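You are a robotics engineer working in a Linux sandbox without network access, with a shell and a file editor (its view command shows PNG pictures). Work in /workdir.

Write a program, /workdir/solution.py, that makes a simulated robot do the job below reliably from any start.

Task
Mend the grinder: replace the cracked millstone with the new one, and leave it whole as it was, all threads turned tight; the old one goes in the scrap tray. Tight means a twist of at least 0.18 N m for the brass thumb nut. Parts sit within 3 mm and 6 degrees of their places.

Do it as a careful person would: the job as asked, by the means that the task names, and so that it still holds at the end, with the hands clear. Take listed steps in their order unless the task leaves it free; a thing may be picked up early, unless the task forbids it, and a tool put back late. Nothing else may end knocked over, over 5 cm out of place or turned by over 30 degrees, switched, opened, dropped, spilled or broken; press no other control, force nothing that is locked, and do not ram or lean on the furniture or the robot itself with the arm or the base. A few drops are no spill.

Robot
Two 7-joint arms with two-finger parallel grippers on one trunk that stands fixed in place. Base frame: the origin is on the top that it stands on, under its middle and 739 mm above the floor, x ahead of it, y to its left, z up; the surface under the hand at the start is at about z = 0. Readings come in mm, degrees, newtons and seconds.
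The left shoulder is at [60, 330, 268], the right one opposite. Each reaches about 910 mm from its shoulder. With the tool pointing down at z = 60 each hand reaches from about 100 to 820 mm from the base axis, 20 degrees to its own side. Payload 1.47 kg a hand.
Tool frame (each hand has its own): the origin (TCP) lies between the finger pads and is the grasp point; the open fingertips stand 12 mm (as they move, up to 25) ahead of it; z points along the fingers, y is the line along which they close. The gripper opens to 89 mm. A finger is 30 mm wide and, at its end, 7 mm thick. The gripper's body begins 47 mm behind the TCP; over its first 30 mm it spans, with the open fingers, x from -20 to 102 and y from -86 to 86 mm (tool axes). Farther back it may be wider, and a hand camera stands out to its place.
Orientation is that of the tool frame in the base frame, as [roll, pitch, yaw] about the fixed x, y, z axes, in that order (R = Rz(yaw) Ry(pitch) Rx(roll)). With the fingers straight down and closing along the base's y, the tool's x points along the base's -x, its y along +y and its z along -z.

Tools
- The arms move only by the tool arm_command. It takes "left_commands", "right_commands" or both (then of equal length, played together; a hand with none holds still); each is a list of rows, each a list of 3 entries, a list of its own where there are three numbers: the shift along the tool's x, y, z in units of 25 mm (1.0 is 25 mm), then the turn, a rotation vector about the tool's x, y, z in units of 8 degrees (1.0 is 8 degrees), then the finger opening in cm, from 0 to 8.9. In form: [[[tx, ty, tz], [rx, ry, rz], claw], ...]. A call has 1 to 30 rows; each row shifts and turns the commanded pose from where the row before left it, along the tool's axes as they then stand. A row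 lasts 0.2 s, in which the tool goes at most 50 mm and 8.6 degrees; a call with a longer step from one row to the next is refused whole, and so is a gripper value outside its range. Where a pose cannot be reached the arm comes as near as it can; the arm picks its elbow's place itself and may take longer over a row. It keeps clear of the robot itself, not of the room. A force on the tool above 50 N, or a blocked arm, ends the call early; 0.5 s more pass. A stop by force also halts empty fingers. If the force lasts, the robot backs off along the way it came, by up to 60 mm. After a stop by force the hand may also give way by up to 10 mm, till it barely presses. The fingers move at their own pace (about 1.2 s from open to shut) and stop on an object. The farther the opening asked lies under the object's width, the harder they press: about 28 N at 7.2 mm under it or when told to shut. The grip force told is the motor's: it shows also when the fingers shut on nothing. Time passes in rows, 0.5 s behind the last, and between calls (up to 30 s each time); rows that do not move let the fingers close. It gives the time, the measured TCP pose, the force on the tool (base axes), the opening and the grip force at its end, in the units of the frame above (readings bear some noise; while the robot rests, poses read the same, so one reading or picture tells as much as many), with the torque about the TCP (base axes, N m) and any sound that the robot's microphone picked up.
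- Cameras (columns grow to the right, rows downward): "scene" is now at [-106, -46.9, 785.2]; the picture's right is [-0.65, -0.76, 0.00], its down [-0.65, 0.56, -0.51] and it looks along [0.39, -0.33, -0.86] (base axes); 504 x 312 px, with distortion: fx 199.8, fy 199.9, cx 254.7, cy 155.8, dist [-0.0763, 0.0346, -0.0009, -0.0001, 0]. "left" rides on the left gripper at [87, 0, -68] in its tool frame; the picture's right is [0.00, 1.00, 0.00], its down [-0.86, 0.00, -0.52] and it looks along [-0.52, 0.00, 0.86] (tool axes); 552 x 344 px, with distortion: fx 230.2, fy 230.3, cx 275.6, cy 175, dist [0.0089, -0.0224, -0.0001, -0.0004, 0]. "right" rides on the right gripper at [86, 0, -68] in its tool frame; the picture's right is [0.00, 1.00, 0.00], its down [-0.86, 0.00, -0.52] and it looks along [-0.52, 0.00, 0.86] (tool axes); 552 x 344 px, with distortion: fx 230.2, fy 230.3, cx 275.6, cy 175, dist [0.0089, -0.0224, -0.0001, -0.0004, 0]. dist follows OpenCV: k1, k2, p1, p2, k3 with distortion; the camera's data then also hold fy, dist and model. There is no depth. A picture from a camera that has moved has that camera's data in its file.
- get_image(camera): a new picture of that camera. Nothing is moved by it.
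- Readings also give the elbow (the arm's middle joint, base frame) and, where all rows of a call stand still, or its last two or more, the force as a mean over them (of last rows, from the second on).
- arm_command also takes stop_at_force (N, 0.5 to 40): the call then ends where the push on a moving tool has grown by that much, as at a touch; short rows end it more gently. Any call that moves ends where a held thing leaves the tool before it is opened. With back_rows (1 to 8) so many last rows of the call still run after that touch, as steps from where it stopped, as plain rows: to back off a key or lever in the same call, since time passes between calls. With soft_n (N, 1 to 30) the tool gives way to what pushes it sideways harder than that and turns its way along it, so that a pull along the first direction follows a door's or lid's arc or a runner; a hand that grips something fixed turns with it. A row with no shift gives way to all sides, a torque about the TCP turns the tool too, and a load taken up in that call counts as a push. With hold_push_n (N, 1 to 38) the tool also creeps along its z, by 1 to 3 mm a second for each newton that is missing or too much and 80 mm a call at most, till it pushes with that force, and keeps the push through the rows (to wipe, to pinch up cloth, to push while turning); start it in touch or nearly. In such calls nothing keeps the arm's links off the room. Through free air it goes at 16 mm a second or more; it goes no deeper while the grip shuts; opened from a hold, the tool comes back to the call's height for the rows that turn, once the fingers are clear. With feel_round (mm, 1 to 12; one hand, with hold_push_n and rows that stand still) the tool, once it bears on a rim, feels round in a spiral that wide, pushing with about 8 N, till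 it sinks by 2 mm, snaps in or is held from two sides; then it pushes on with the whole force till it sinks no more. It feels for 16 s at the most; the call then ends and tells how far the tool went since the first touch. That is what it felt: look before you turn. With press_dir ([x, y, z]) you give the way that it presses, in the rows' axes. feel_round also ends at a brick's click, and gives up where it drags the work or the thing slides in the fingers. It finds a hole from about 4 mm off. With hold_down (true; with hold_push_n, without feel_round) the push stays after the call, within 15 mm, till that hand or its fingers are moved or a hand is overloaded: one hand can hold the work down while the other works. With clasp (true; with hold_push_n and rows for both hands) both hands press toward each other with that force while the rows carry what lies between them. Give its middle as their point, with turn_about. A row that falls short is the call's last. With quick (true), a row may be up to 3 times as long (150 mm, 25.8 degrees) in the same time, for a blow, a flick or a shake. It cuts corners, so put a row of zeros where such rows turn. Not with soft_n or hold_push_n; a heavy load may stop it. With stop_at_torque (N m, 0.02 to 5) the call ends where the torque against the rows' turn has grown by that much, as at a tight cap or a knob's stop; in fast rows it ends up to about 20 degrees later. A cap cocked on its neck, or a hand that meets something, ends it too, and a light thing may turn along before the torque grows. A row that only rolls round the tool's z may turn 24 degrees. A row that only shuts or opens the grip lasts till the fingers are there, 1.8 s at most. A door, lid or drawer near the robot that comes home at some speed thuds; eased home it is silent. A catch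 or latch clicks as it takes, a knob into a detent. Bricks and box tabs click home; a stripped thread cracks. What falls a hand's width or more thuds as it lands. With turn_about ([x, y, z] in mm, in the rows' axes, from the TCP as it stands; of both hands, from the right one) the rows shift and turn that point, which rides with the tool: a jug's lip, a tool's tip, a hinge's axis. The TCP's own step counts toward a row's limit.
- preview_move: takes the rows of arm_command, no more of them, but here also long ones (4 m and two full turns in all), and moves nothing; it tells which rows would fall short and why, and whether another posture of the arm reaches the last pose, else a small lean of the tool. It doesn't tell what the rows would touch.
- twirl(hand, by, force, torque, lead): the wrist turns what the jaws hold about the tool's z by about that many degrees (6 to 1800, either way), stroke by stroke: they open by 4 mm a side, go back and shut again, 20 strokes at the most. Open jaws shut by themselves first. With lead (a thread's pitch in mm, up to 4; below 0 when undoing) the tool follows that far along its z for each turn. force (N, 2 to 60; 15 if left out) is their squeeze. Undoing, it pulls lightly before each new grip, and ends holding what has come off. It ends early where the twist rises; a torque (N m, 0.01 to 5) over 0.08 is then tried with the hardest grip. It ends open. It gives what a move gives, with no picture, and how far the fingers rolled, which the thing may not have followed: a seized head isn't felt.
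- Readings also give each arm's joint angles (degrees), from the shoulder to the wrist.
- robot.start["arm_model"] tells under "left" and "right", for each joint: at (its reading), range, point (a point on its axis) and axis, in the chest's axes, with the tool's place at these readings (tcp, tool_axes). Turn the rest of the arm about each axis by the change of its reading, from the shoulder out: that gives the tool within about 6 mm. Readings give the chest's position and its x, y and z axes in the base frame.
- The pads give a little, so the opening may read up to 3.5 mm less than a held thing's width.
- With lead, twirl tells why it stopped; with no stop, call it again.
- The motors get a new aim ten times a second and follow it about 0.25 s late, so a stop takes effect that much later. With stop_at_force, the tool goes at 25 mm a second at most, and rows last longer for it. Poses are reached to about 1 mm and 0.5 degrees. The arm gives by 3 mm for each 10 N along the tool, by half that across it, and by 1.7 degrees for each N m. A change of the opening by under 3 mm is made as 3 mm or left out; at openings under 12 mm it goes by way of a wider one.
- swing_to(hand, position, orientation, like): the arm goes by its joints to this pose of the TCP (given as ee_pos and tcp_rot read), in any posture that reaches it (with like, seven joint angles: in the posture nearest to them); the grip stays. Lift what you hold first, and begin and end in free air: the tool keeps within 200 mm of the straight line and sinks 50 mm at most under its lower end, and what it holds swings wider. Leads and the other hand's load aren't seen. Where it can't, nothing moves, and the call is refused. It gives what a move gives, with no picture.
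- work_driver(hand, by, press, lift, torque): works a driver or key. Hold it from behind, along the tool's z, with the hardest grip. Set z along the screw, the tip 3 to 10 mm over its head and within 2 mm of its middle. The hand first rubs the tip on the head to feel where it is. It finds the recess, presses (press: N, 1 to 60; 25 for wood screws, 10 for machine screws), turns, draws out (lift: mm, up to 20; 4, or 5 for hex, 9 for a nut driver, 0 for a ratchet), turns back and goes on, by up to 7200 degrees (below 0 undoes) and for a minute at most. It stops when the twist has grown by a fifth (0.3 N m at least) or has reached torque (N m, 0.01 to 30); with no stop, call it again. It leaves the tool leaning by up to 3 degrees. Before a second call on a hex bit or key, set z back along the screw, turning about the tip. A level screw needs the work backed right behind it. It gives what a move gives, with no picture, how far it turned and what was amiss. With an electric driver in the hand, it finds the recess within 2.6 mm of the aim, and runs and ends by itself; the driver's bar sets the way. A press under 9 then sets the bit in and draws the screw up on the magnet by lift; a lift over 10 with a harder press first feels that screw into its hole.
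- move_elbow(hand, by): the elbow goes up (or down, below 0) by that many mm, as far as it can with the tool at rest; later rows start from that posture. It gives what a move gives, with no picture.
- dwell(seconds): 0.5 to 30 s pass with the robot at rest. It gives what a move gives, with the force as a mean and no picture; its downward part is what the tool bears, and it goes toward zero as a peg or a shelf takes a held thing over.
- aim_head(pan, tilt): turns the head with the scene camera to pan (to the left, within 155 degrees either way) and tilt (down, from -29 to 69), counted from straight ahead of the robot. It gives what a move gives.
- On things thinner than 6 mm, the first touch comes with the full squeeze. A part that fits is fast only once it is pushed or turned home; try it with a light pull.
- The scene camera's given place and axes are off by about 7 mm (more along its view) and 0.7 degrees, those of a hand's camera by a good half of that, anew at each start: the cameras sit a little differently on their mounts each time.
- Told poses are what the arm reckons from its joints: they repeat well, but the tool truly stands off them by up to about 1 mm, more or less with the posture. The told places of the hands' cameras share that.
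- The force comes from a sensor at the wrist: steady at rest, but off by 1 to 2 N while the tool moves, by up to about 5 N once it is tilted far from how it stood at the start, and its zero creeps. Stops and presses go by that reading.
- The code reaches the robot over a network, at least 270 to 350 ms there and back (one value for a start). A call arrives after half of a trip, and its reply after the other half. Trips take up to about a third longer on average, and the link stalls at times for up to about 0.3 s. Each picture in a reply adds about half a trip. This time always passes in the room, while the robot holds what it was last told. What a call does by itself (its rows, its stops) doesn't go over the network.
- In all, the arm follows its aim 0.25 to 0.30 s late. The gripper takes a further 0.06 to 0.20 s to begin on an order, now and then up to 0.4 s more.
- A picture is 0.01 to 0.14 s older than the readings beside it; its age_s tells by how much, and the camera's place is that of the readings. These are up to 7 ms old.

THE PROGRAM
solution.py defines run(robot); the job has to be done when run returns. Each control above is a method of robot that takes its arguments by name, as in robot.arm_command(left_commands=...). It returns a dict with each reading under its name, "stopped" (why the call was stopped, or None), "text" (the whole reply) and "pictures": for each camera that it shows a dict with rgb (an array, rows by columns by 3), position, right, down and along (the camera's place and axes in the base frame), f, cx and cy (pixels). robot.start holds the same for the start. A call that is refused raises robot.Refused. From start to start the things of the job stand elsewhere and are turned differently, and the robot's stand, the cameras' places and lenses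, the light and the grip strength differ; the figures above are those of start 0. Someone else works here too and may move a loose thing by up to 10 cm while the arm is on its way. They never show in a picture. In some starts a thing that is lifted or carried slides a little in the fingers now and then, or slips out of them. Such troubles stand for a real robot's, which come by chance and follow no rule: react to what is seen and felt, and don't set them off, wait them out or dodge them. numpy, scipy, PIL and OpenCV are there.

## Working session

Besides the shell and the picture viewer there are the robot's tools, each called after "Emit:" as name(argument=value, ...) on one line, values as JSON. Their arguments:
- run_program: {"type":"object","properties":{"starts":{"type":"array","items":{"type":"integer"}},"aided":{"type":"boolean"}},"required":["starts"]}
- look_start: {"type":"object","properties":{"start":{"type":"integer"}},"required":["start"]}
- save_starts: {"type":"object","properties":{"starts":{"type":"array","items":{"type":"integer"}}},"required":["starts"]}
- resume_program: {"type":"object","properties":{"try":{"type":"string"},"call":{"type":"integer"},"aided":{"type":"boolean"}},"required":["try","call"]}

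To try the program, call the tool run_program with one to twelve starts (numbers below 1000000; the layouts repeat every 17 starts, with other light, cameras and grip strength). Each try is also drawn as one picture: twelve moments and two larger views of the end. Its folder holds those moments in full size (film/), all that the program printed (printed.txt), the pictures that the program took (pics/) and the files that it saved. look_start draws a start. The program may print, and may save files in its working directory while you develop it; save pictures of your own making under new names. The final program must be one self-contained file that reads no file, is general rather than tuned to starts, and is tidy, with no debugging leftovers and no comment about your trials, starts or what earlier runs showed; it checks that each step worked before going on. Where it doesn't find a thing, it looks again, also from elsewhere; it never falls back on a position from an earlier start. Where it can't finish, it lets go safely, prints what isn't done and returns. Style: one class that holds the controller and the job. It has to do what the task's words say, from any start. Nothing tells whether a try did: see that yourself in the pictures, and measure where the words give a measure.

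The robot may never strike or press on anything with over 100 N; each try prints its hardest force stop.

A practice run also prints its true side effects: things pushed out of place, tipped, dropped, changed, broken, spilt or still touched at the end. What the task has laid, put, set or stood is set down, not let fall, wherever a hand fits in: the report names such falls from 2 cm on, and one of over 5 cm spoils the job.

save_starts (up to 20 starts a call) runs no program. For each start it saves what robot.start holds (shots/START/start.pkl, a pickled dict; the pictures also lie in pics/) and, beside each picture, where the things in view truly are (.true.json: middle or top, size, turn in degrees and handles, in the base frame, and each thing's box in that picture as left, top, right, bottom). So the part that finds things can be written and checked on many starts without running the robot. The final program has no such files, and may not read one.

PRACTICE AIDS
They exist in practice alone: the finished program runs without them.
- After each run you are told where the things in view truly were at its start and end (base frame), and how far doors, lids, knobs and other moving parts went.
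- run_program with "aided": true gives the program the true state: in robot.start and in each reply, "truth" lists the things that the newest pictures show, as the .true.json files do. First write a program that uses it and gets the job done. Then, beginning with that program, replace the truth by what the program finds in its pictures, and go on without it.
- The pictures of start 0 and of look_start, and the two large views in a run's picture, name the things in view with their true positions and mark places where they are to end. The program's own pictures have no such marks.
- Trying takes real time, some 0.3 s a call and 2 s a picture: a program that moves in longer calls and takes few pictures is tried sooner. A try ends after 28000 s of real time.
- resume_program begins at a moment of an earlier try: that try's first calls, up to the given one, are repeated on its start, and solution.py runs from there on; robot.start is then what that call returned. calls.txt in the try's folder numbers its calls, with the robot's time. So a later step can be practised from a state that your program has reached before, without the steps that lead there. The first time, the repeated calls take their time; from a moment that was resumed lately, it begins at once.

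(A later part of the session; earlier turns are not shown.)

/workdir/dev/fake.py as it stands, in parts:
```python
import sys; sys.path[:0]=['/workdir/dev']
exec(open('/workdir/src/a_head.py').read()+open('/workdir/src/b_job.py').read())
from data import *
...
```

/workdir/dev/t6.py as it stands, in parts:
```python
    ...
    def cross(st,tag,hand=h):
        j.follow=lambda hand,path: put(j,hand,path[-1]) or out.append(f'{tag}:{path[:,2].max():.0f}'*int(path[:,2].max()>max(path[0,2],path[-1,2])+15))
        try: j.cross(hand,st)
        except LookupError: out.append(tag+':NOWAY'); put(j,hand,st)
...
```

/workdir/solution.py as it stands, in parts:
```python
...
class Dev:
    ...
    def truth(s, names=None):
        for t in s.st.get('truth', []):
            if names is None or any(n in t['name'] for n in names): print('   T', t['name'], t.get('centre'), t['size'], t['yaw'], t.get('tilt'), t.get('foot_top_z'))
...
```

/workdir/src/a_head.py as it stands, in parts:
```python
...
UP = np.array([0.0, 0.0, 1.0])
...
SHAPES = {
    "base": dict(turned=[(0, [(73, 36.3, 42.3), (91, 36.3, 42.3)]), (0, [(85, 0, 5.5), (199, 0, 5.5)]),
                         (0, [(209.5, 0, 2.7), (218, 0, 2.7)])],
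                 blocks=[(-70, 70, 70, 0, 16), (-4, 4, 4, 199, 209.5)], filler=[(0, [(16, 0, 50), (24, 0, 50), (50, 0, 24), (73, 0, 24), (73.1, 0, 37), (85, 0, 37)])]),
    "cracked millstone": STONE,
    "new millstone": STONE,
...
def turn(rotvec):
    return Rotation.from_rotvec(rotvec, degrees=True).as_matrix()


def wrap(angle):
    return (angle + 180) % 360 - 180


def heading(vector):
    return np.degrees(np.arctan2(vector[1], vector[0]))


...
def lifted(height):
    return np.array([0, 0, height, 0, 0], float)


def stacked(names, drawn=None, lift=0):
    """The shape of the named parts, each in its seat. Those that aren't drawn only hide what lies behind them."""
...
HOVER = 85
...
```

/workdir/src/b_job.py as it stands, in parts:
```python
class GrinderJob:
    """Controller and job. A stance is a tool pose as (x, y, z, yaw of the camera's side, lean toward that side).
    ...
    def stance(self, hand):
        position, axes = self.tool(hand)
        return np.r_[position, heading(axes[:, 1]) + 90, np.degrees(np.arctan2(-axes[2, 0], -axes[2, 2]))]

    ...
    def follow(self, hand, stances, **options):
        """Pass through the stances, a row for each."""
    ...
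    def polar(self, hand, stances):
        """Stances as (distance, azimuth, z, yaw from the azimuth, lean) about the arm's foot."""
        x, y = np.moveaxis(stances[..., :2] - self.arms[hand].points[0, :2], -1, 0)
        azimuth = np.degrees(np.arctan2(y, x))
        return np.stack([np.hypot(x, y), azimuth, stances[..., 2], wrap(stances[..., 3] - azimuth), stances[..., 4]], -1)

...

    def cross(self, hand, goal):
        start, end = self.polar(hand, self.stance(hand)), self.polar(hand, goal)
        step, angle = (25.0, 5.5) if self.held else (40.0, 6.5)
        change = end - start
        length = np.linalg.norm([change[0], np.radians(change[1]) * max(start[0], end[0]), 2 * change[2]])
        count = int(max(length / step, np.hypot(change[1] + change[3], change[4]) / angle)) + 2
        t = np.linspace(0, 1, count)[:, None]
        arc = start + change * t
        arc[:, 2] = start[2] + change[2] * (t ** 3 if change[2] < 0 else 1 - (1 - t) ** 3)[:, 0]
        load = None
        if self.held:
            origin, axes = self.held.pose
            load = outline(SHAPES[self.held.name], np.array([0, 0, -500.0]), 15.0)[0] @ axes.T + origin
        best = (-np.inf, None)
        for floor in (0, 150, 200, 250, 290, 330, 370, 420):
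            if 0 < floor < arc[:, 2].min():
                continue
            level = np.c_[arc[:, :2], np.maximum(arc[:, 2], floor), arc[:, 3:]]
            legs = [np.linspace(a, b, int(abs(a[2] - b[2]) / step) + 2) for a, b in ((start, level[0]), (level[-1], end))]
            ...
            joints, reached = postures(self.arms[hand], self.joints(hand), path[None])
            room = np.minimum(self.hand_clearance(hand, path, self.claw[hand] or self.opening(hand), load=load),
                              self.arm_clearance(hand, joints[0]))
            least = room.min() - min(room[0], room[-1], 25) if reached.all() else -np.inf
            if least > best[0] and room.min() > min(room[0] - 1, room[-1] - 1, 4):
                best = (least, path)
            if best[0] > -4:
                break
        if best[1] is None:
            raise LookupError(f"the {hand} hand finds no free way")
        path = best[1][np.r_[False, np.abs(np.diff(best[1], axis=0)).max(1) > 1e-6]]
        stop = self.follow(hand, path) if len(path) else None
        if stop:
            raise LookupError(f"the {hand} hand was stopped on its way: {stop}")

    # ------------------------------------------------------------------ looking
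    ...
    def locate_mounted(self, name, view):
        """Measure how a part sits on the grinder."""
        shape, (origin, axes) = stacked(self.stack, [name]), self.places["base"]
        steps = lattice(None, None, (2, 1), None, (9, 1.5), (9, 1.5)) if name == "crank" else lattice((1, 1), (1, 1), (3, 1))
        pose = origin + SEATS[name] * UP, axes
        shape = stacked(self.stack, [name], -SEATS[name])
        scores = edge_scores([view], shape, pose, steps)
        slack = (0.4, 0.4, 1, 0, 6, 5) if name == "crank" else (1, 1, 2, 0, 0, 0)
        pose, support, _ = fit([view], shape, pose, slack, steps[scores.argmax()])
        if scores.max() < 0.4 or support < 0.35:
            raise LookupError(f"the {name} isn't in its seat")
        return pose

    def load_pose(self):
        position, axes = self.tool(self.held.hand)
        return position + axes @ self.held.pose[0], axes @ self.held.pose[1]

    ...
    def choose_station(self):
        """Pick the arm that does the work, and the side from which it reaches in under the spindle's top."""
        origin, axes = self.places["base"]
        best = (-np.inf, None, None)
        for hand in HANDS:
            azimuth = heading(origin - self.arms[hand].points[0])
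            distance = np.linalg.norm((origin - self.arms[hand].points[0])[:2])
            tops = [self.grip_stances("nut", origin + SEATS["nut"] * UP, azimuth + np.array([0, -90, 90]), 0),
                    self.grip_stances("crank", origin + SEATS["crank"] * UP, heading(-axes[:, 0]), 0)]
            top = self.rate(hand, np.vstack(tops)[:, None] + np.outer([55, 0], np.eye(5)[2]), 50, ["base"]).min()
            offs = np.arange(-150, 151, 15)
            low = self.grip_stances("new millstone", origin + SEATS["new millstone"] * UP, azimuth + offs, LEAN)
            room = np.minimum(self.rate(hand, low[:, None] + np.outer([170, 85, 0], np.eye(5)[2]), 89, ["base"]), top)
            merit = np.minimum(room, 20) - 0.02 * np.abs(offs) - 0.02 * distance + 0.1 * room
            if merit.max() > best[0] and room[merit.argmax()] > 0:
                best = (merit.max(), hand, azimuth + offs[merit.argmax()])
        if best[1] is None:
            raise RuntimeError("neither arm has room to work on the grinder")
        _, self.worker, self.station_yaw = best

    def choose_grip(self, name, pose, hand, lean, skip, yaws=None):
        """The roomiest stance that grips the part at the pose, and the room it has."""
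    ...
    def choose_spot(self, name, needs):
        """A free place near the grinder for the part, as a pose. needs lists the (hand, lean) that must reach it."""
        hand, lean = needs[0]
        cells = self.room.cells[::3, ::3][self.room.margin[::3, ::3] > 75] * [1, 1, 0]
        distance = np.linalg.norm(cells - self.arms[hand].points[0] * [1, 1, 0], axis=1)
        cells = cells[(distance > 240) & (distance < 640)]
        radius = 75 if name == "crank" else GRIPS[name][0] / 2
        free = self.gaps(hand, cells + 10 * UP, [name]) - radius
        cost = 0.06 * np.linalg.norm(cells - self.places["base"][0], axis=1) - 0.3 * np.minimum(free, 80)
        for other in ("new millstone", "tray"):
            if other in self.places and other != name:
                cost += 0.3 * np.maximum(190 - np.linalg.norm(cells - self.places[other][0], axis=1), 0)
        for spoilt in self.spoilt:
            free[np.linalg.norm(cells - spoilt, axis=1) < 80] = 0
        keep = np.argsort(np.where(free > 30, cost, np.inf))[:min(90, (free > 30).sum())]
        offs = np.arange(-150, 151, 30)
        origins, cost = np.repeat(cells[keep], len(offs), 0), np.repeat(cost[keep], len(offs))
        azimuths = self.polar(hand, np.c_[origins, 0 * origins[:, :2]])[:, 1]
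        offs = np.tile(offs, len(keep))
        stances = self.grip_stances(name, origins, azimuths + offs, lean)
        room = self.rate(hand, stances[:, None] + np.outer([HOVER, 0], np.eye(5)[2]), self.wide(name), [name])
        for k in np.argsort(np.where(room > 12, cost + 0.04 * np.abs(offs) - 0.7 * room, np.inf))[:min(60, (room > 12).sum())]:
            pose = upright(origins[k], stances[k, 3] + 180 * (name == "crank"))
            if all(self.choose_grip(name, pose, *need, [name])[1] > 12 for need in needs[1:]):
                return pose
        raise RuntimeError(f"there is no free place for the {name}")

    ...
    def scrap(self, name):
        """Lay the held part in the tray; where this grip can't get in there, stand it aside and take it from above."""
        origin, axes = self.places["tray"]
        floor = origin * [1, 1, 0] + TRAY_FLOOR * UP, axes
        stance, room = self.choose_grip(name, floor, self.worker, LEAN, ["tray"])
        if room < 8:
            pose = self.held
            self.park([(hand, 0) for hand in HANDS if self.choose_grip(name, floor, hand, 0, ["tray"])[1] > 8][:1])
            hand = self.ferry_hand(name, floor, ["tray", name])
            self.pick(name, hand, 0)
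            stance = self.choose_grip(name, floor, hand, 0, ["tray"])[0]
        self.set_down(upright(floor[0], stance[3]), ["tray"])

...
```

View /workdir/view/b.png

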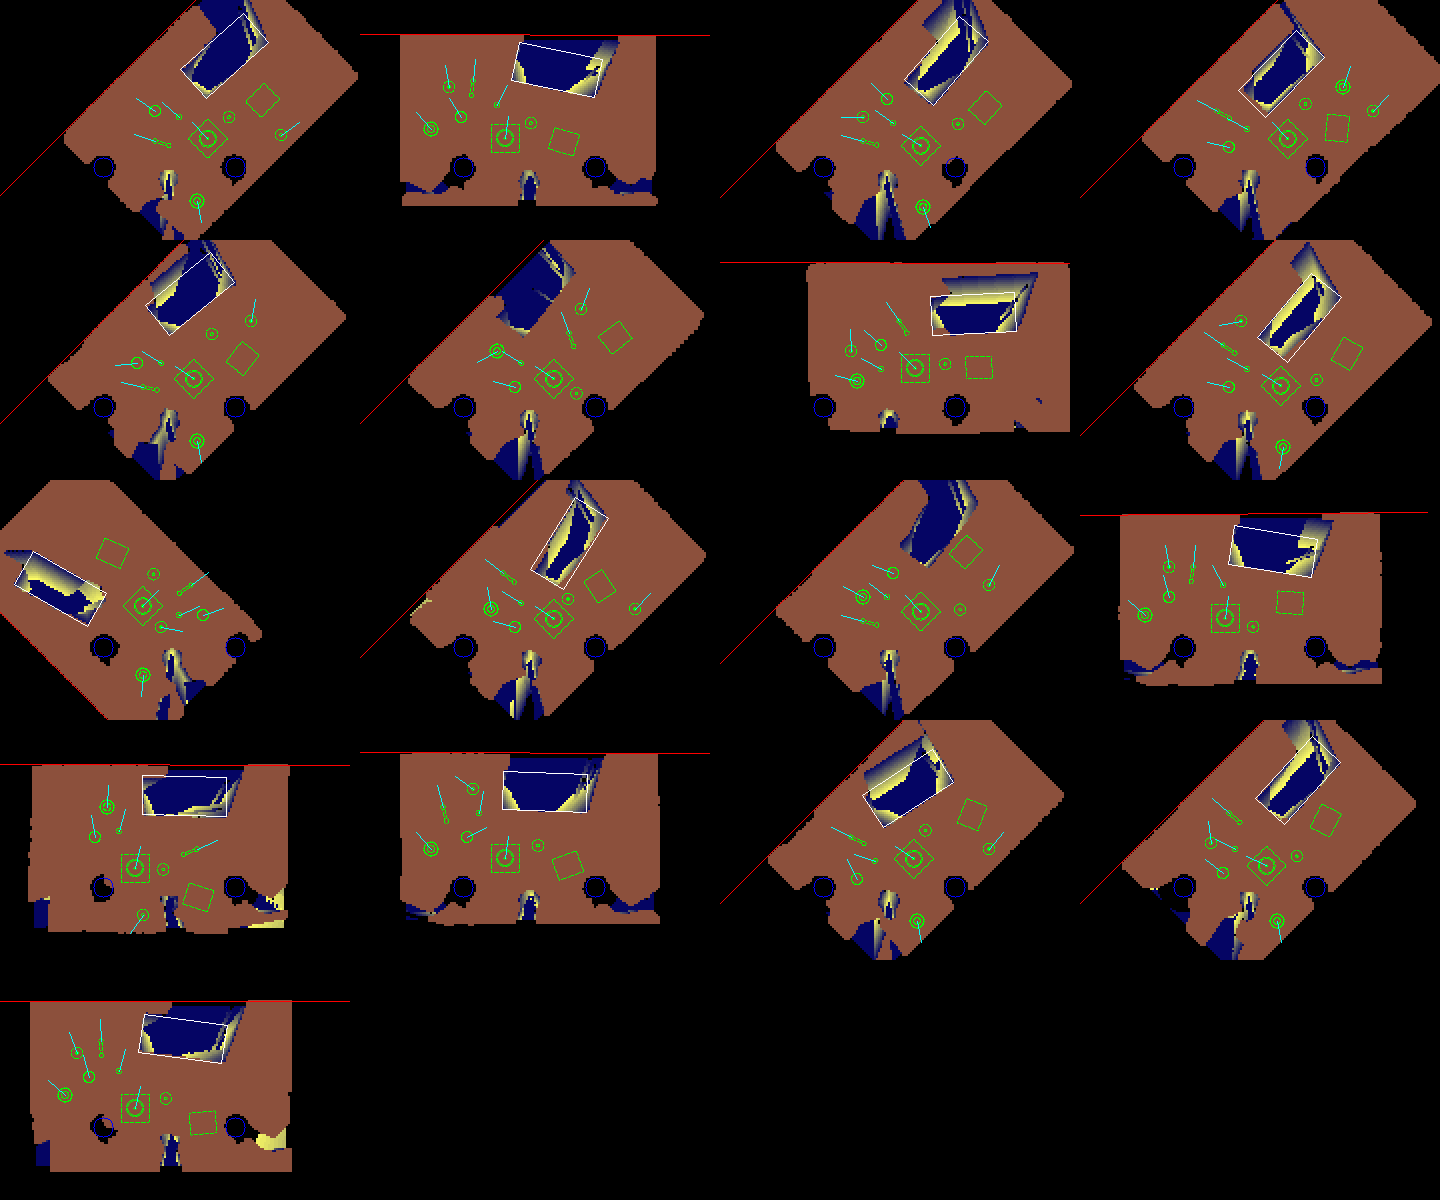

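```bash
cd /workdir; ls runs/010_start1 runs/010_start1/pics | head -30; df -h /workdir | tail -1; du -sh runs; head -20 runs/010_start1/calls.txt; cat runs/010_start1/pics/002_*.json | head -40; cat dev/lib.py
```

```text
runs/010_start1:
calls.txt
film
film.png
log.pkl
pics
printed.txt
solution.py

runs/010_start1/pics:
109_right.json
109_right.png
115_left.json
115_left.png
117_left.json
117_left.png
119_left.json
119_left.png
122_left.json
122_left.png
124_left.json
124_left.png
127_left.json
127_left.png
129_left.json
129_left.png
130_right.json
130_right.png
132_left.json
132_left.png
/dev/vda        252G  1.8G   80G   3% /
404M	runs
1 6.0 s swing_to
2 7.3 s arm_command
3 7.7 s get_image
4 12.7 s swing_to
5 14.6 s arm_command
6 14.9 s get_image
7 15.5 s get_image
8 18.6 s arm_command
9 19.0 s get_image
10 19.5 s get_image
11 22.0 s arm_command
12 22.4 s get_image
13 68.6 s twirl
14 69.0 s get_image
15 106.6 s twirl
16 107.0 s get_image
17 144.4 s twirl
18 144.7 s get_image
19 182.3 s twirl
20 182.7 s get_image
import numpy as np, pickle, time
from scipy.spatial.transform import Rotation as Rot

def R_of(rpy): return Rot.from_euler('xyz', rpy, degrees=True).as_matrix()
def rpy_of(R): return Rot.from_matrix(R).as_euler('xyz', degrees=True)
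def down(yaw, lean=0.0):
    """Tool down; yaw is the base direction of the tool's x (the camera side)."""
    return Rot.from_euler('z', yaw, degrees=True).as_matrix() @ np.diag([1., -1., -1.]) @ Rot.from_euler('y', lean, degrees=True).as_matrix()
CAM = np.array([87., 0, -68])

class Dev:
    def __init__(s, robot):
        s.r = robot; s.st = robot.start; s.n = 0; s.log = []
        s.claw = {h: s.st[h + '_opening'] / 10 for h in ('left', 'right')}
    def pose(s, h): return np.array(s.st[h + '_ee_pos']), R_of(s.st[h + '_tcp_rot'])
    def note(s, rep, tag=''):
        s.st = {**s.st, **rep}
        return rep
    def show(s, h, tag=''):
        t = s.st
        print(tag, 't', t['time_s'], t[h + '_ee_pos'], t[h + '_tcp_rot'], 'F', t[h + '_ft_force'], 'T', t[h + '_ft_torque'], 'op', t[h + '_opening'], t[h + '_grasp_force'], 'q', t[h + '_joint angles'], 'stop', (t.get('stopped') or '')[:90])
    def rows(s, h, p, R, claw=None, step=40., ang=8.):
        p0, R0 = s.pose(h)
        claw = s.claw[h] if claw is None else claw
        claw = min(8.9, claw)
        rv = Rot.from_matrix(R0.T @ R).as_rotvec(degrees=True)
        n = int(max(1, np.ceil(np.linalg.norm(p - p0) / step), np.ceil(np.linalg.norm(rv) / ang)))
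        out = []
        for i in range(n):
            Ri = R0 @ Rot.from_rotvec(rv * i / n, degrees=True).as_matrix()
            out.append([list(Ri.T @ (p - p0) / n / 25), list(rv / n / 8), claw])
        return out
    def go(s, h, p, R=None, claw=None, step=40., **kw):
        p = np.array(p, float)
        R = s.pose(h)[1] if R is None else R
        rows = s.rows(h, p, R, claw, step)
        if claw is not None: s.claw[h] = claw
        for i in range(0, len(rows), 30):
            rep = s.note(s.r.arm_command(**{h + '_commands': rows[i:i + 30]}, **kw))
            if rep['stopped']: break
        return rep
    def grip(s, h, mm):
        s.claw[h] = mm / 10
        return s.note(s.r.arm_command(**{h + '_commands': [[[0, 0, 0], [0, 0, 0], mm / 10]]}))
    def pic(s, cam, tag=''):
        rep = s.note(s.r.get_image(camera=cam))
        s.log.append((tag, cam, rep))
        pickle.dump(s.log, open('log.pkl', 'wb'))
        return rep['pictures'][cam]
    def look(s, h, campos, target, up=(0, 0, 1)):
        """Pose with the camera at campos looking at target; the tool's z points as far down as it can."""
        a = np.array(target, float) - campos; a /= np.linalg.norm(a)
        d = np.array(up, float) - a * (a @ np.array(up, float)); d /= np.linalg.norm(d)
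        Cw = np.stack([np.cross(d, a), d, a], 1)
        Ct = np.array([[0, 1, 0], [-0.856, 0, -0.517], [-0.517, 0, 0.856]]).T
        R = Rot.from_matrix(Cw @ Ct.T).as_matrix()
        return np.array(campos) - R @ CAM, R
    def arm(s, h):
        if not hasattr(s, 'arms'): s.arms = {k: Arm(s.r.start["arm_model"][k], np.array(s.st['chest position'])) for k in ('left', 'right')}
        return s.arms[h]
    def swing(s, h, p, R):
        a = s.arm(h); b = a.P[0]; sg = 1 if h == 'right' else -1
        az = np.degrees(np.arctan2(p[1] - b[1], p[0] - b[0])); yaw = np.degrees(np.arctan2(-R[0, 1] * -1, -R[1, 1]))
        rel = (yaw - az + 180) % 360 - 180
        q, ok = a.ik(np.array(p, float), R, np.radians([sg * az, -20, 0, 100, 0, 100, -sg * rel * 0.9]))

        return s.note(s.r.swing_to(hand=h, position=[float(v) for v in p], orientation=[float(v) for v in rpy_of(R)], like=[float(v) for v in np.degrees(q)]))
    def truth(s, names=None):
        for t in s.st.get('truth', []):
            if names is None or any(n in t['name'] for n in names): print('   T', t['name'], t.get('centre'), t['size'], t['yaw'], t.get('tilt'), t.get('foot_top_z'))
    def extra(s):
        keys = ('left_', 'right_', 'chest', 'head', 'time_s', 'truth')
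        print('   X', [l for l in s.st['text'].split('\n') if not l.startswith(keys)])
    def fine(s, h, p, R, claw=None, tol=0.25, step=40.):
        for k in range(3):
            rows = s.rows(h, np.array(p, float), R, claw, step)
            if claw is not None: s.claw[h] = claw
            rows += [[[0, 0, 0], [0, 0, 0], rows[-1][2]]] * 2
            for i in range(0, len(rows), 30): rep = s.note(s.r.arm_command(**{h + '_commands': rows[i:i + 30]}))
            e = s.pose(h)[0] - p
            a = np.degrees(Rot.from_matrix(s.pose(h)[1].T @ R).magnitude())
            print('      fine', k, e.round(2), round(a, 2), rep['stopped'])
            if np.linalg.norm(e) < tol or rep['stopped']: break
    def quiet(s):
        if s.st.get('stopped'): print('STOP', s.st['time_s'], s.st['stopped'][:120])cat: 'runs/010_start1/pics/002_*.json': No such file or directory
```

```bash
cd /workdir; python - <<'EOF'
p='src/b_job.py'; s=open(p).read()
s=s.replace('''    def cross(self, hand, goal):
        start, end''','''    def cross(self, hand, goal):
        path = self.way(hand, goal)
        if path is None:
            raise LookupError(f"the {hand} hand finds no free way")
        stop = self.follow(hand, path)
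        if stop:
            raise LookupError(f"the {hand} hand was stopped on its way: {stop}")

    def way(self, hand, goal):
        """The stances on the way to the goal, or None where no way is free."""
        start, end''')
s=s.replace('''        if best[1] is None:
            raise LookupError(f"the {hand} hand finds no free way")
        path = best[1][np.r_[False, np.abs(np.diff(best[1], axis=0)).max(1) > 1e-6]]
        stop = self.follow(hand, path) if len(path) else None
        if stop:
            raise LookupError(f"the {hand} hand was stopped on its way: {stop}")
''','''        path = best[1]
        return None if path is None else path[np.r_[False, np.abs(np.diff(path, axis=0)).max(1) > 1e-6]]
''')
s=s.replace('''        cost = 0.06 * np.linalg.norm(cells - self.places["base"][0], axis=1) - 0.3 * np.minimum(free, 80)
''','''        azimuths = self.polar(hand, np.c_[cells, 0 * cells[:, :2]])[:, 1]
        sweep = np.abs(azimuths - heading(self.places["base"][0] - self.arms[hand].points[0]))
        cost = 0.06 * np.linalg.norm(cells - self.places["base"][0], axis=1) - 0.3 * np.minimum(free, 80)
        cost += 0.05 * sweep + np.maximum(np.abs(azimuths) - 110, 0)
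''')
s=s.replace('''        origins, cost = np.repeat(cells[keep], len(offs), 0), np.repeat(cost[keep], len(offs))
        azimuths = self.polar(hand, np.c_[origins, 0 * origins[:, :2]])[:, 1]
''','''        origins, cost, azimuths = (np.repeat(values[keep], len(offs), 0) for values in (cells, cost, azimuths))
''')
s=s.replace('''            if all(self.choose_grip(name, pose, *need, [name])[1] > 12 for need in needs[1:]):
''','''            if (all(self.choose_grip(name, pose, *need, [name])[1] > 12 for need in needs[1:])
                    and self.way(hand, stances[k] + lifted(HOVER)) is not None):
''')
s=s.replace('''        shape, (origin, axes) = stacked(self.stack, [name]), self.places["base"]
''','''        origin, axes = self.places["base"]
''')
s=s.replace('''            pose = self.held
''','')
open(p,'w').write(s)
EOF
cat > dev/tail.py <<'EOF'


# ---------------------------------------------------------------- DEV ONLY
import pickle, traceback, time, copy
np.set_printoptions(precision=1, suppress=True, linewidth=220)
RESUME = None


class Proxy:
    def __init__(s, robot, replay=None):
        s.r = robot; s.Refused = robot.Refused; s.start = replay[0][2] if replay else robot.start
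        s.log = [('start', {}, s.start)]; s.replay = replay or []; s.f = open('log.txt', 'w'); s.depth = 0
        s.truth = {}; s.ctx = []; s.pics = 0; s.note(s.start); s.t = 0

    def note(s, rep):
        for x in rep.get('truth', []) or []: s.truth[x['name']] = x

    def w(s, *a):
        print('  ' * s.depth + ' '.join(str(x) for x in a), file=s.f, flush=True)

    def __getattr__(s, name):
        def f(**kw):
            n = len(s.log)
            if n < len(s.replay):
                nm, k0, rep = s.replay[n]
                assert nm == name, (n, nm, name)
                if isinstance(rep, str):
                    s.log.append((name, kw, rep)); raise s.Refused(rep)
            else:
                try: rep = getattr(s.r, name)(**kw)
                except s.Refused as e:
                    s.log.append((name, kw, str(e))); s.w(f'#{n}', name, 'REFUSED', e); raise
            s.log.append((name, kw, rep)); s.note(rep)
            h = kw.get('hand') or ('left' if 'left_commands' in kw else 'right')
            if name == 'get_image': s.w(f'#{n} pic', kw['camera']); return rep
            s.t = rep['time_s']
            opts = {k: (len(v) if k.endswith('commands') else v) for k, v in kw.items() if k not in ('hand', 'position', 'orientation', 'like')}
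            R = Rotation.from_euler('xyz', rep[h + '_tcp_rot'], degrees=True).as_matrix()
            yl = np.array([wrap(heading(R[:, 1]) + 90), np.degrees(np.arctan2(-R[2, 0], -R[2, 2])), np.degrees(np.arcsin(R[2, 1]))])
            s.w(f'#{n} {s.t:.0f}s', name.replace('arm_command', 'cmd'), h[0], ' '.join(f'{k.replace("left_commands", "n").replace("right_commands", "n")}={v}' for k, v in opts.items()), np.array(rep[h + '_ee_pos']), yl,
                'F', np.array(rep[h + '_ft_force']), 'Tz', rep[h + '_ft_torque'][2], 'op', rep[h + '_opening'], 'STOP ' + rep['stopped'][:(60 if name == 'arm_command' else 300)] if rep['stopped'] else '')
            extra = [l for l in rep['text'].split('\n') if l and not l.startswith(('left_', 'right_', 'chest', 'head', 'time_s', 'truth', 'stopped', 'Stopped'))]
            if extra and (name != 'arm_command' or 'sound' in ' '.join(extra) or 'feel_round' in kw): s.w('    ', ' | '.join(extra)[:400])
            return rep
        return f


TRUE = dict(base='grinder base', tray='scrap', nut='brass thumb nut')


def true_pose(P, name):
    t = P.truth.get(TRUE.get(name, name)) or next((v for k, v in P.truth.items() if name in k), None)
    if not t: return None
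    if name == 'tray': return np.r_[t['top'][:2], 0], t['yaw'], 0
    return np.array(t['centre']) - [0, 0, t['size'][2] / 2], t['yaw'], t.get('tilt')


def versus(P, name, pose, job, hand=None):
    t = true_pose(P, name)
    text = f'{name} at {pose[0]} yaw {heading(pose[1][:, 0]):.1f} tilt {np.degrees(np.arccos(min(pose[1][2, 2], 1))):.1f}'
    if t is None: return text
    centre = pose[0] + pose[1] @ [36, 0, 20] - 20 * UP if name == 'crank' else pose[0]
    if name not in ('base', 'tray', 'crank'):
        half = SHAPES[name]['turned'][0][1][-1][0] / 2; centre = pose[0] + half * (pose[1][:, 2] - UP)
    hand = hand or job.worker
    d = (centre - t[0]) @ turn(job.stance(hand)[3] * UP) if hand else centre - t[0]
    return text + f' ERR {d} true yaw {t[1]} tilt {t[2]}'


def run(robot):
    replay = None
    if RESUME: replay = pickle.load(open(f'/workdir/runs/{RESUME[0]}/log.pkl', 'rb'))['log'][:RESUME[1] + 1]
    P = Proxy(robot, replay)
    g = globals(); last = {}
    for fn in ('fit', 'match'):
        def wrapf(fn, f0):
            def f(*a, **k):
                r = f0(*a, **k); last[fn] = round(float(r[1]), 2); return r
            return f
        g[fn] = wrapf(fn, g[fn])
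    def trace(name):
        f0 = getattr(GrinderJob, name)
        def f(self, *a, **k):
            vis = name.startswith('locate')
            if not vis: P.w('>', name, *[x for x in a if isinstance(x, (str, int, float, list))]); P.depth += 1
            else:
                before = copy.deepcopy(dict(stack=self.stack, places=self.places, held=self.held, worker=self.worker))
                last.clear()
            t0 = time.process_time()
            try: r = f0(self, *a, **k)
            except Exception as e:
                P.w('!!', name, repr(e), last if vis else ''); raise
            finally:
                if not vis: P.depth -= 1
                else: P.ctx.append(dict(fn=name, call=len(P.log) - 1, args=[x for x in a if not isinstance(x, SimpleNamespace)], truth=dict(P.truth), state={k: v for k, v in self.state.items() if k.startswith(('left', 'right'))}, mounts=copy.deepcopy(self.mounts), colour=self.table_colour, after=copy.deepcopy(dict(places=self.places, held=self.held)), **before))
            if vis:
                what = 'base' if name == 'locate_base' else self.held.name if name == 'locate_load' else a[0]
                pose = self.places['base'] if name == 'locate_base' else self.load_pose() if name == 'locate_load' else r
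                P.ctx[-1]['result'] = (what, pose)
                P.w('=', name, versus(P, what, pose, self, self.held.hand if self.held else None), last, f'off {self.held.pose[0]}' if name == 'locate_load' else '', f'{time.process_time() - t0:.1f}s')
            if name == 'calibrate': P.w('= mount', self.mounts[a[0]], versus(P, 'base', self.places['base'], self), last)
            if name == 'choose_station': P.w('= station', self.worker, round(self.station_yaw))
            return r
        setattr(GrinderJob, name, f)
    for name in dir(GrinderJob):
        if name.startswith('locate') or name in TRACED: trace(name)
    job = GrinderJob(P); t0 = time.process_time()
    try: job.run()
    except Exception:
        P.w(traceback.format_exc()); print(traceback.format_exc()[-300:])
    finally:
        pickle.dump(dict(log=P.log, ctx=P.ctx), open('log.pkl', 'wb'))
        print('calls', len(P.log), 'time', P.t, 'cpu', round(time.process_time() - t0))


TRACED = 'survey calibrate choose_station take_off park scrap fetch pick put_on set_down unscrew screw_on tighten withdraw release_seated recover find_again give_up regain unmount inspect'.split()
EOF
cat > dev/build.sh <<'EOF'
#!/bin/bash
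# build.sh [dev [try call]]
cd /workdir
cat src/a_head.py src/b_job.py > solution.py
if [ "$1" = dev ]; then cat dev/tail.py >> solution.py; [ -n "$2" ] && sed -i "s/^RESUME = None/RESUME = ('$2', $3)/" solution.py; fi
python -c "import ast;ast.parse(open('solution.py').read())"
EOF
chmod +x dev/build.sh; dev/build.sh dev; cd dev; python t6.py 2>&1 | tail -20
```

```text
0 right 0 wall 45 tray [40, -1000, 38] new [21, -96, 13] 3
1 left 45 wall 0 tray [40, 40, -1000] new [36, 14, 40] 3
2 right 0 wall 45 tray [40, -1000, 36] new [30, -131, -1000] 2
3 right 0 wall 45 parkcov:330 torun:330 parkrun:330 tray [40, -1000, 7] new [39, 15, 32] 3
4 right 0 wall 45 parkrun:330 tray [39, -1000, 20] new [39, 36, 39] 3
5 right 0 wall 45 parkrun:330 tray [40, -1000, 38] new [-21, -22, -1000] 3
6 right 0 wall 0 tray [40, -1000, 11] new [9, -77, -1000] 3
7 right 0 wall 45 tray [40, -1000, 34] new [33, -114, -1000] 3
8 left 0 wall 135 tray [40, 40, -1000] new [40, 34, -22] 3
9 right 0 wall 45 tray [40, -1000, 33] new [0, -45, 5] 3
10 right 0 wall 45 tray [40, -1000, 32] new [40, -9, -1000] 3
11 left 45 wall 1 tray [39, 40, -1] new [38, 28, -1] 3
12 left 45 wall 0 tray [35, -31, -1000] new [40, 7, 11] 3
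13 left 45 wall 0 tray [40, 40, -1000] new [40, 37, 31] 3
14 right 0 wall 45 parkrun:330 tray [40, -1000, 39] new [33, 36, 31] 3
15 right 0 wall 45 tray [40, -1000, 36] new [30, -87, -1000] 3
16 left 45 wall 0 tray [39, 19, -1000] new [40, 19, 38] 3
```

```bash
cd /workdir; dev/build.sh dev
```

```text
(no output)
```

Emit:
run_program(starts=[1,0], aided=true)

```text
start 1: the program ran to its end; ended at 26 s after 6 calls; force stops 0; side effects: none; picture: runs/016_start1/film.png
truly, at the start (base frame, mm): new millstone middle [279.0, -9.0, 9.0], turned -13.0 degrees; grey runner stone middle [205.0, 120.0, 112.0], turned -90.0 degrees; stone cover middle [205.0, 120.0, 116.0], turned -90.0 degrees; grinder hopper middle [205.0, 120.0, 163.0], turned -90.0 degrees; grinder crank middle [205.0, 82.0, 219.0], turned -90.0 degrees; brass thumb nut middle [205.0, 120.0, 219.0], turned -90.0 degrees; scrap top [186.0, -175.0, 4.0], turned -106.0 degrees; grinder leaflet middle [545.0, -140.0, 133.0], turned -102.0 degrees; grinder base middle [205.0, 120.0, 109.0], turned -90.0 degrees; scrap tray middle [186.0, -175.0, 11.0], turned -106.0 degrees
truly, at the end (base frame, mm): new millstone middle [279.0, -9.0, 9.0], turned -13.0 degrees; stone cover middle [205.0, 120.0, 116.0], turned -90.0 degrees; grinder hopper middle [205.0, 120.0, 163.0], turned -90.0 degrees; grinder crank middle [205.0, 82.0, 219.0], turned -90.0 degrees; brass thumb nut middle [205.0, 120.0, 219.0], turned -90.0 degrees; scrap top [186.0, -175.0, 4.0], turned -106.0 degrees
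(**kw)
               ~~~~~~~~~~~~~~~~~~^^^^^^
           ~~~~~~~~~~~~^^
Refused: row 18 steps farther than a row can; nothing moved

calls 7 time 12.0 cpu 12

start 0: the program ran to its end; ended at 241 s after 103 calls; force stops 0; side effects: pm nut is still touched; picture: runs/016_start0/film.png
truly, at the start (base frame, mm): new millstone middle [309.0, -299.0, 9.0], turned 163.0 degrees; grey runner stone middle [202.0, -194.0, 112.0], turned -45.0 degrees; stone cover middle [202.0, -194.0, 116.0], turned -45.0 degrees; grinder hopper middle [202.0, -194.0, 163.0], turned -45.0 degrees; grinder crank middle [228.0, -221.0, 219.0], turned -45.0 degrees; brass thumb nut middle [202.0, -194.0, 219.0], turned -45.0 degrees; scrap top [393.0, -468.0, 4.0], turned 135.0 degrees
truly, at the end (base frame, mm): new millstone middle [309.0, -299.0, 9.0], turned 163.0 degrees; stone cover middle [201.0, -194.0, 116.0], turned -45.0 degrees; grinder hopper middle [201.0, -194.0, 163.0], turned -45.0 degrees; grinder crank middle [229.0, -222.0, 216.0], turned -45.0 degrees; brass thumb nut middle [347.0, -74.0, 11.0], turned -115.0 degrees; scrap top [393.0, -468.0, 4.0], turned 135.0 degrees; grinder base middle [201.0, -194.0, 109.0], turned -45.0 degrees; grinder leaflet middle [614.0, -279.0, 133.0], turned -48.0 degrees; scrap tray middle [393.0, -468.0, 11.0], turned 135.0 degrees
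^^^^^^^^^^^^^^^^^^^^
  File "solution.py", line 1331, in f
    try: r = f0(self, *a, **k)
             ~~^^^^^^^^^^^^^^^
  File "solution.py", line 1014, in set_down
    raise LookupError(f"the {name} didn't meet the table where it should")
LookupError: the nut didn't meet the table where it should

calls 104 time 240.7 cpu 32
```

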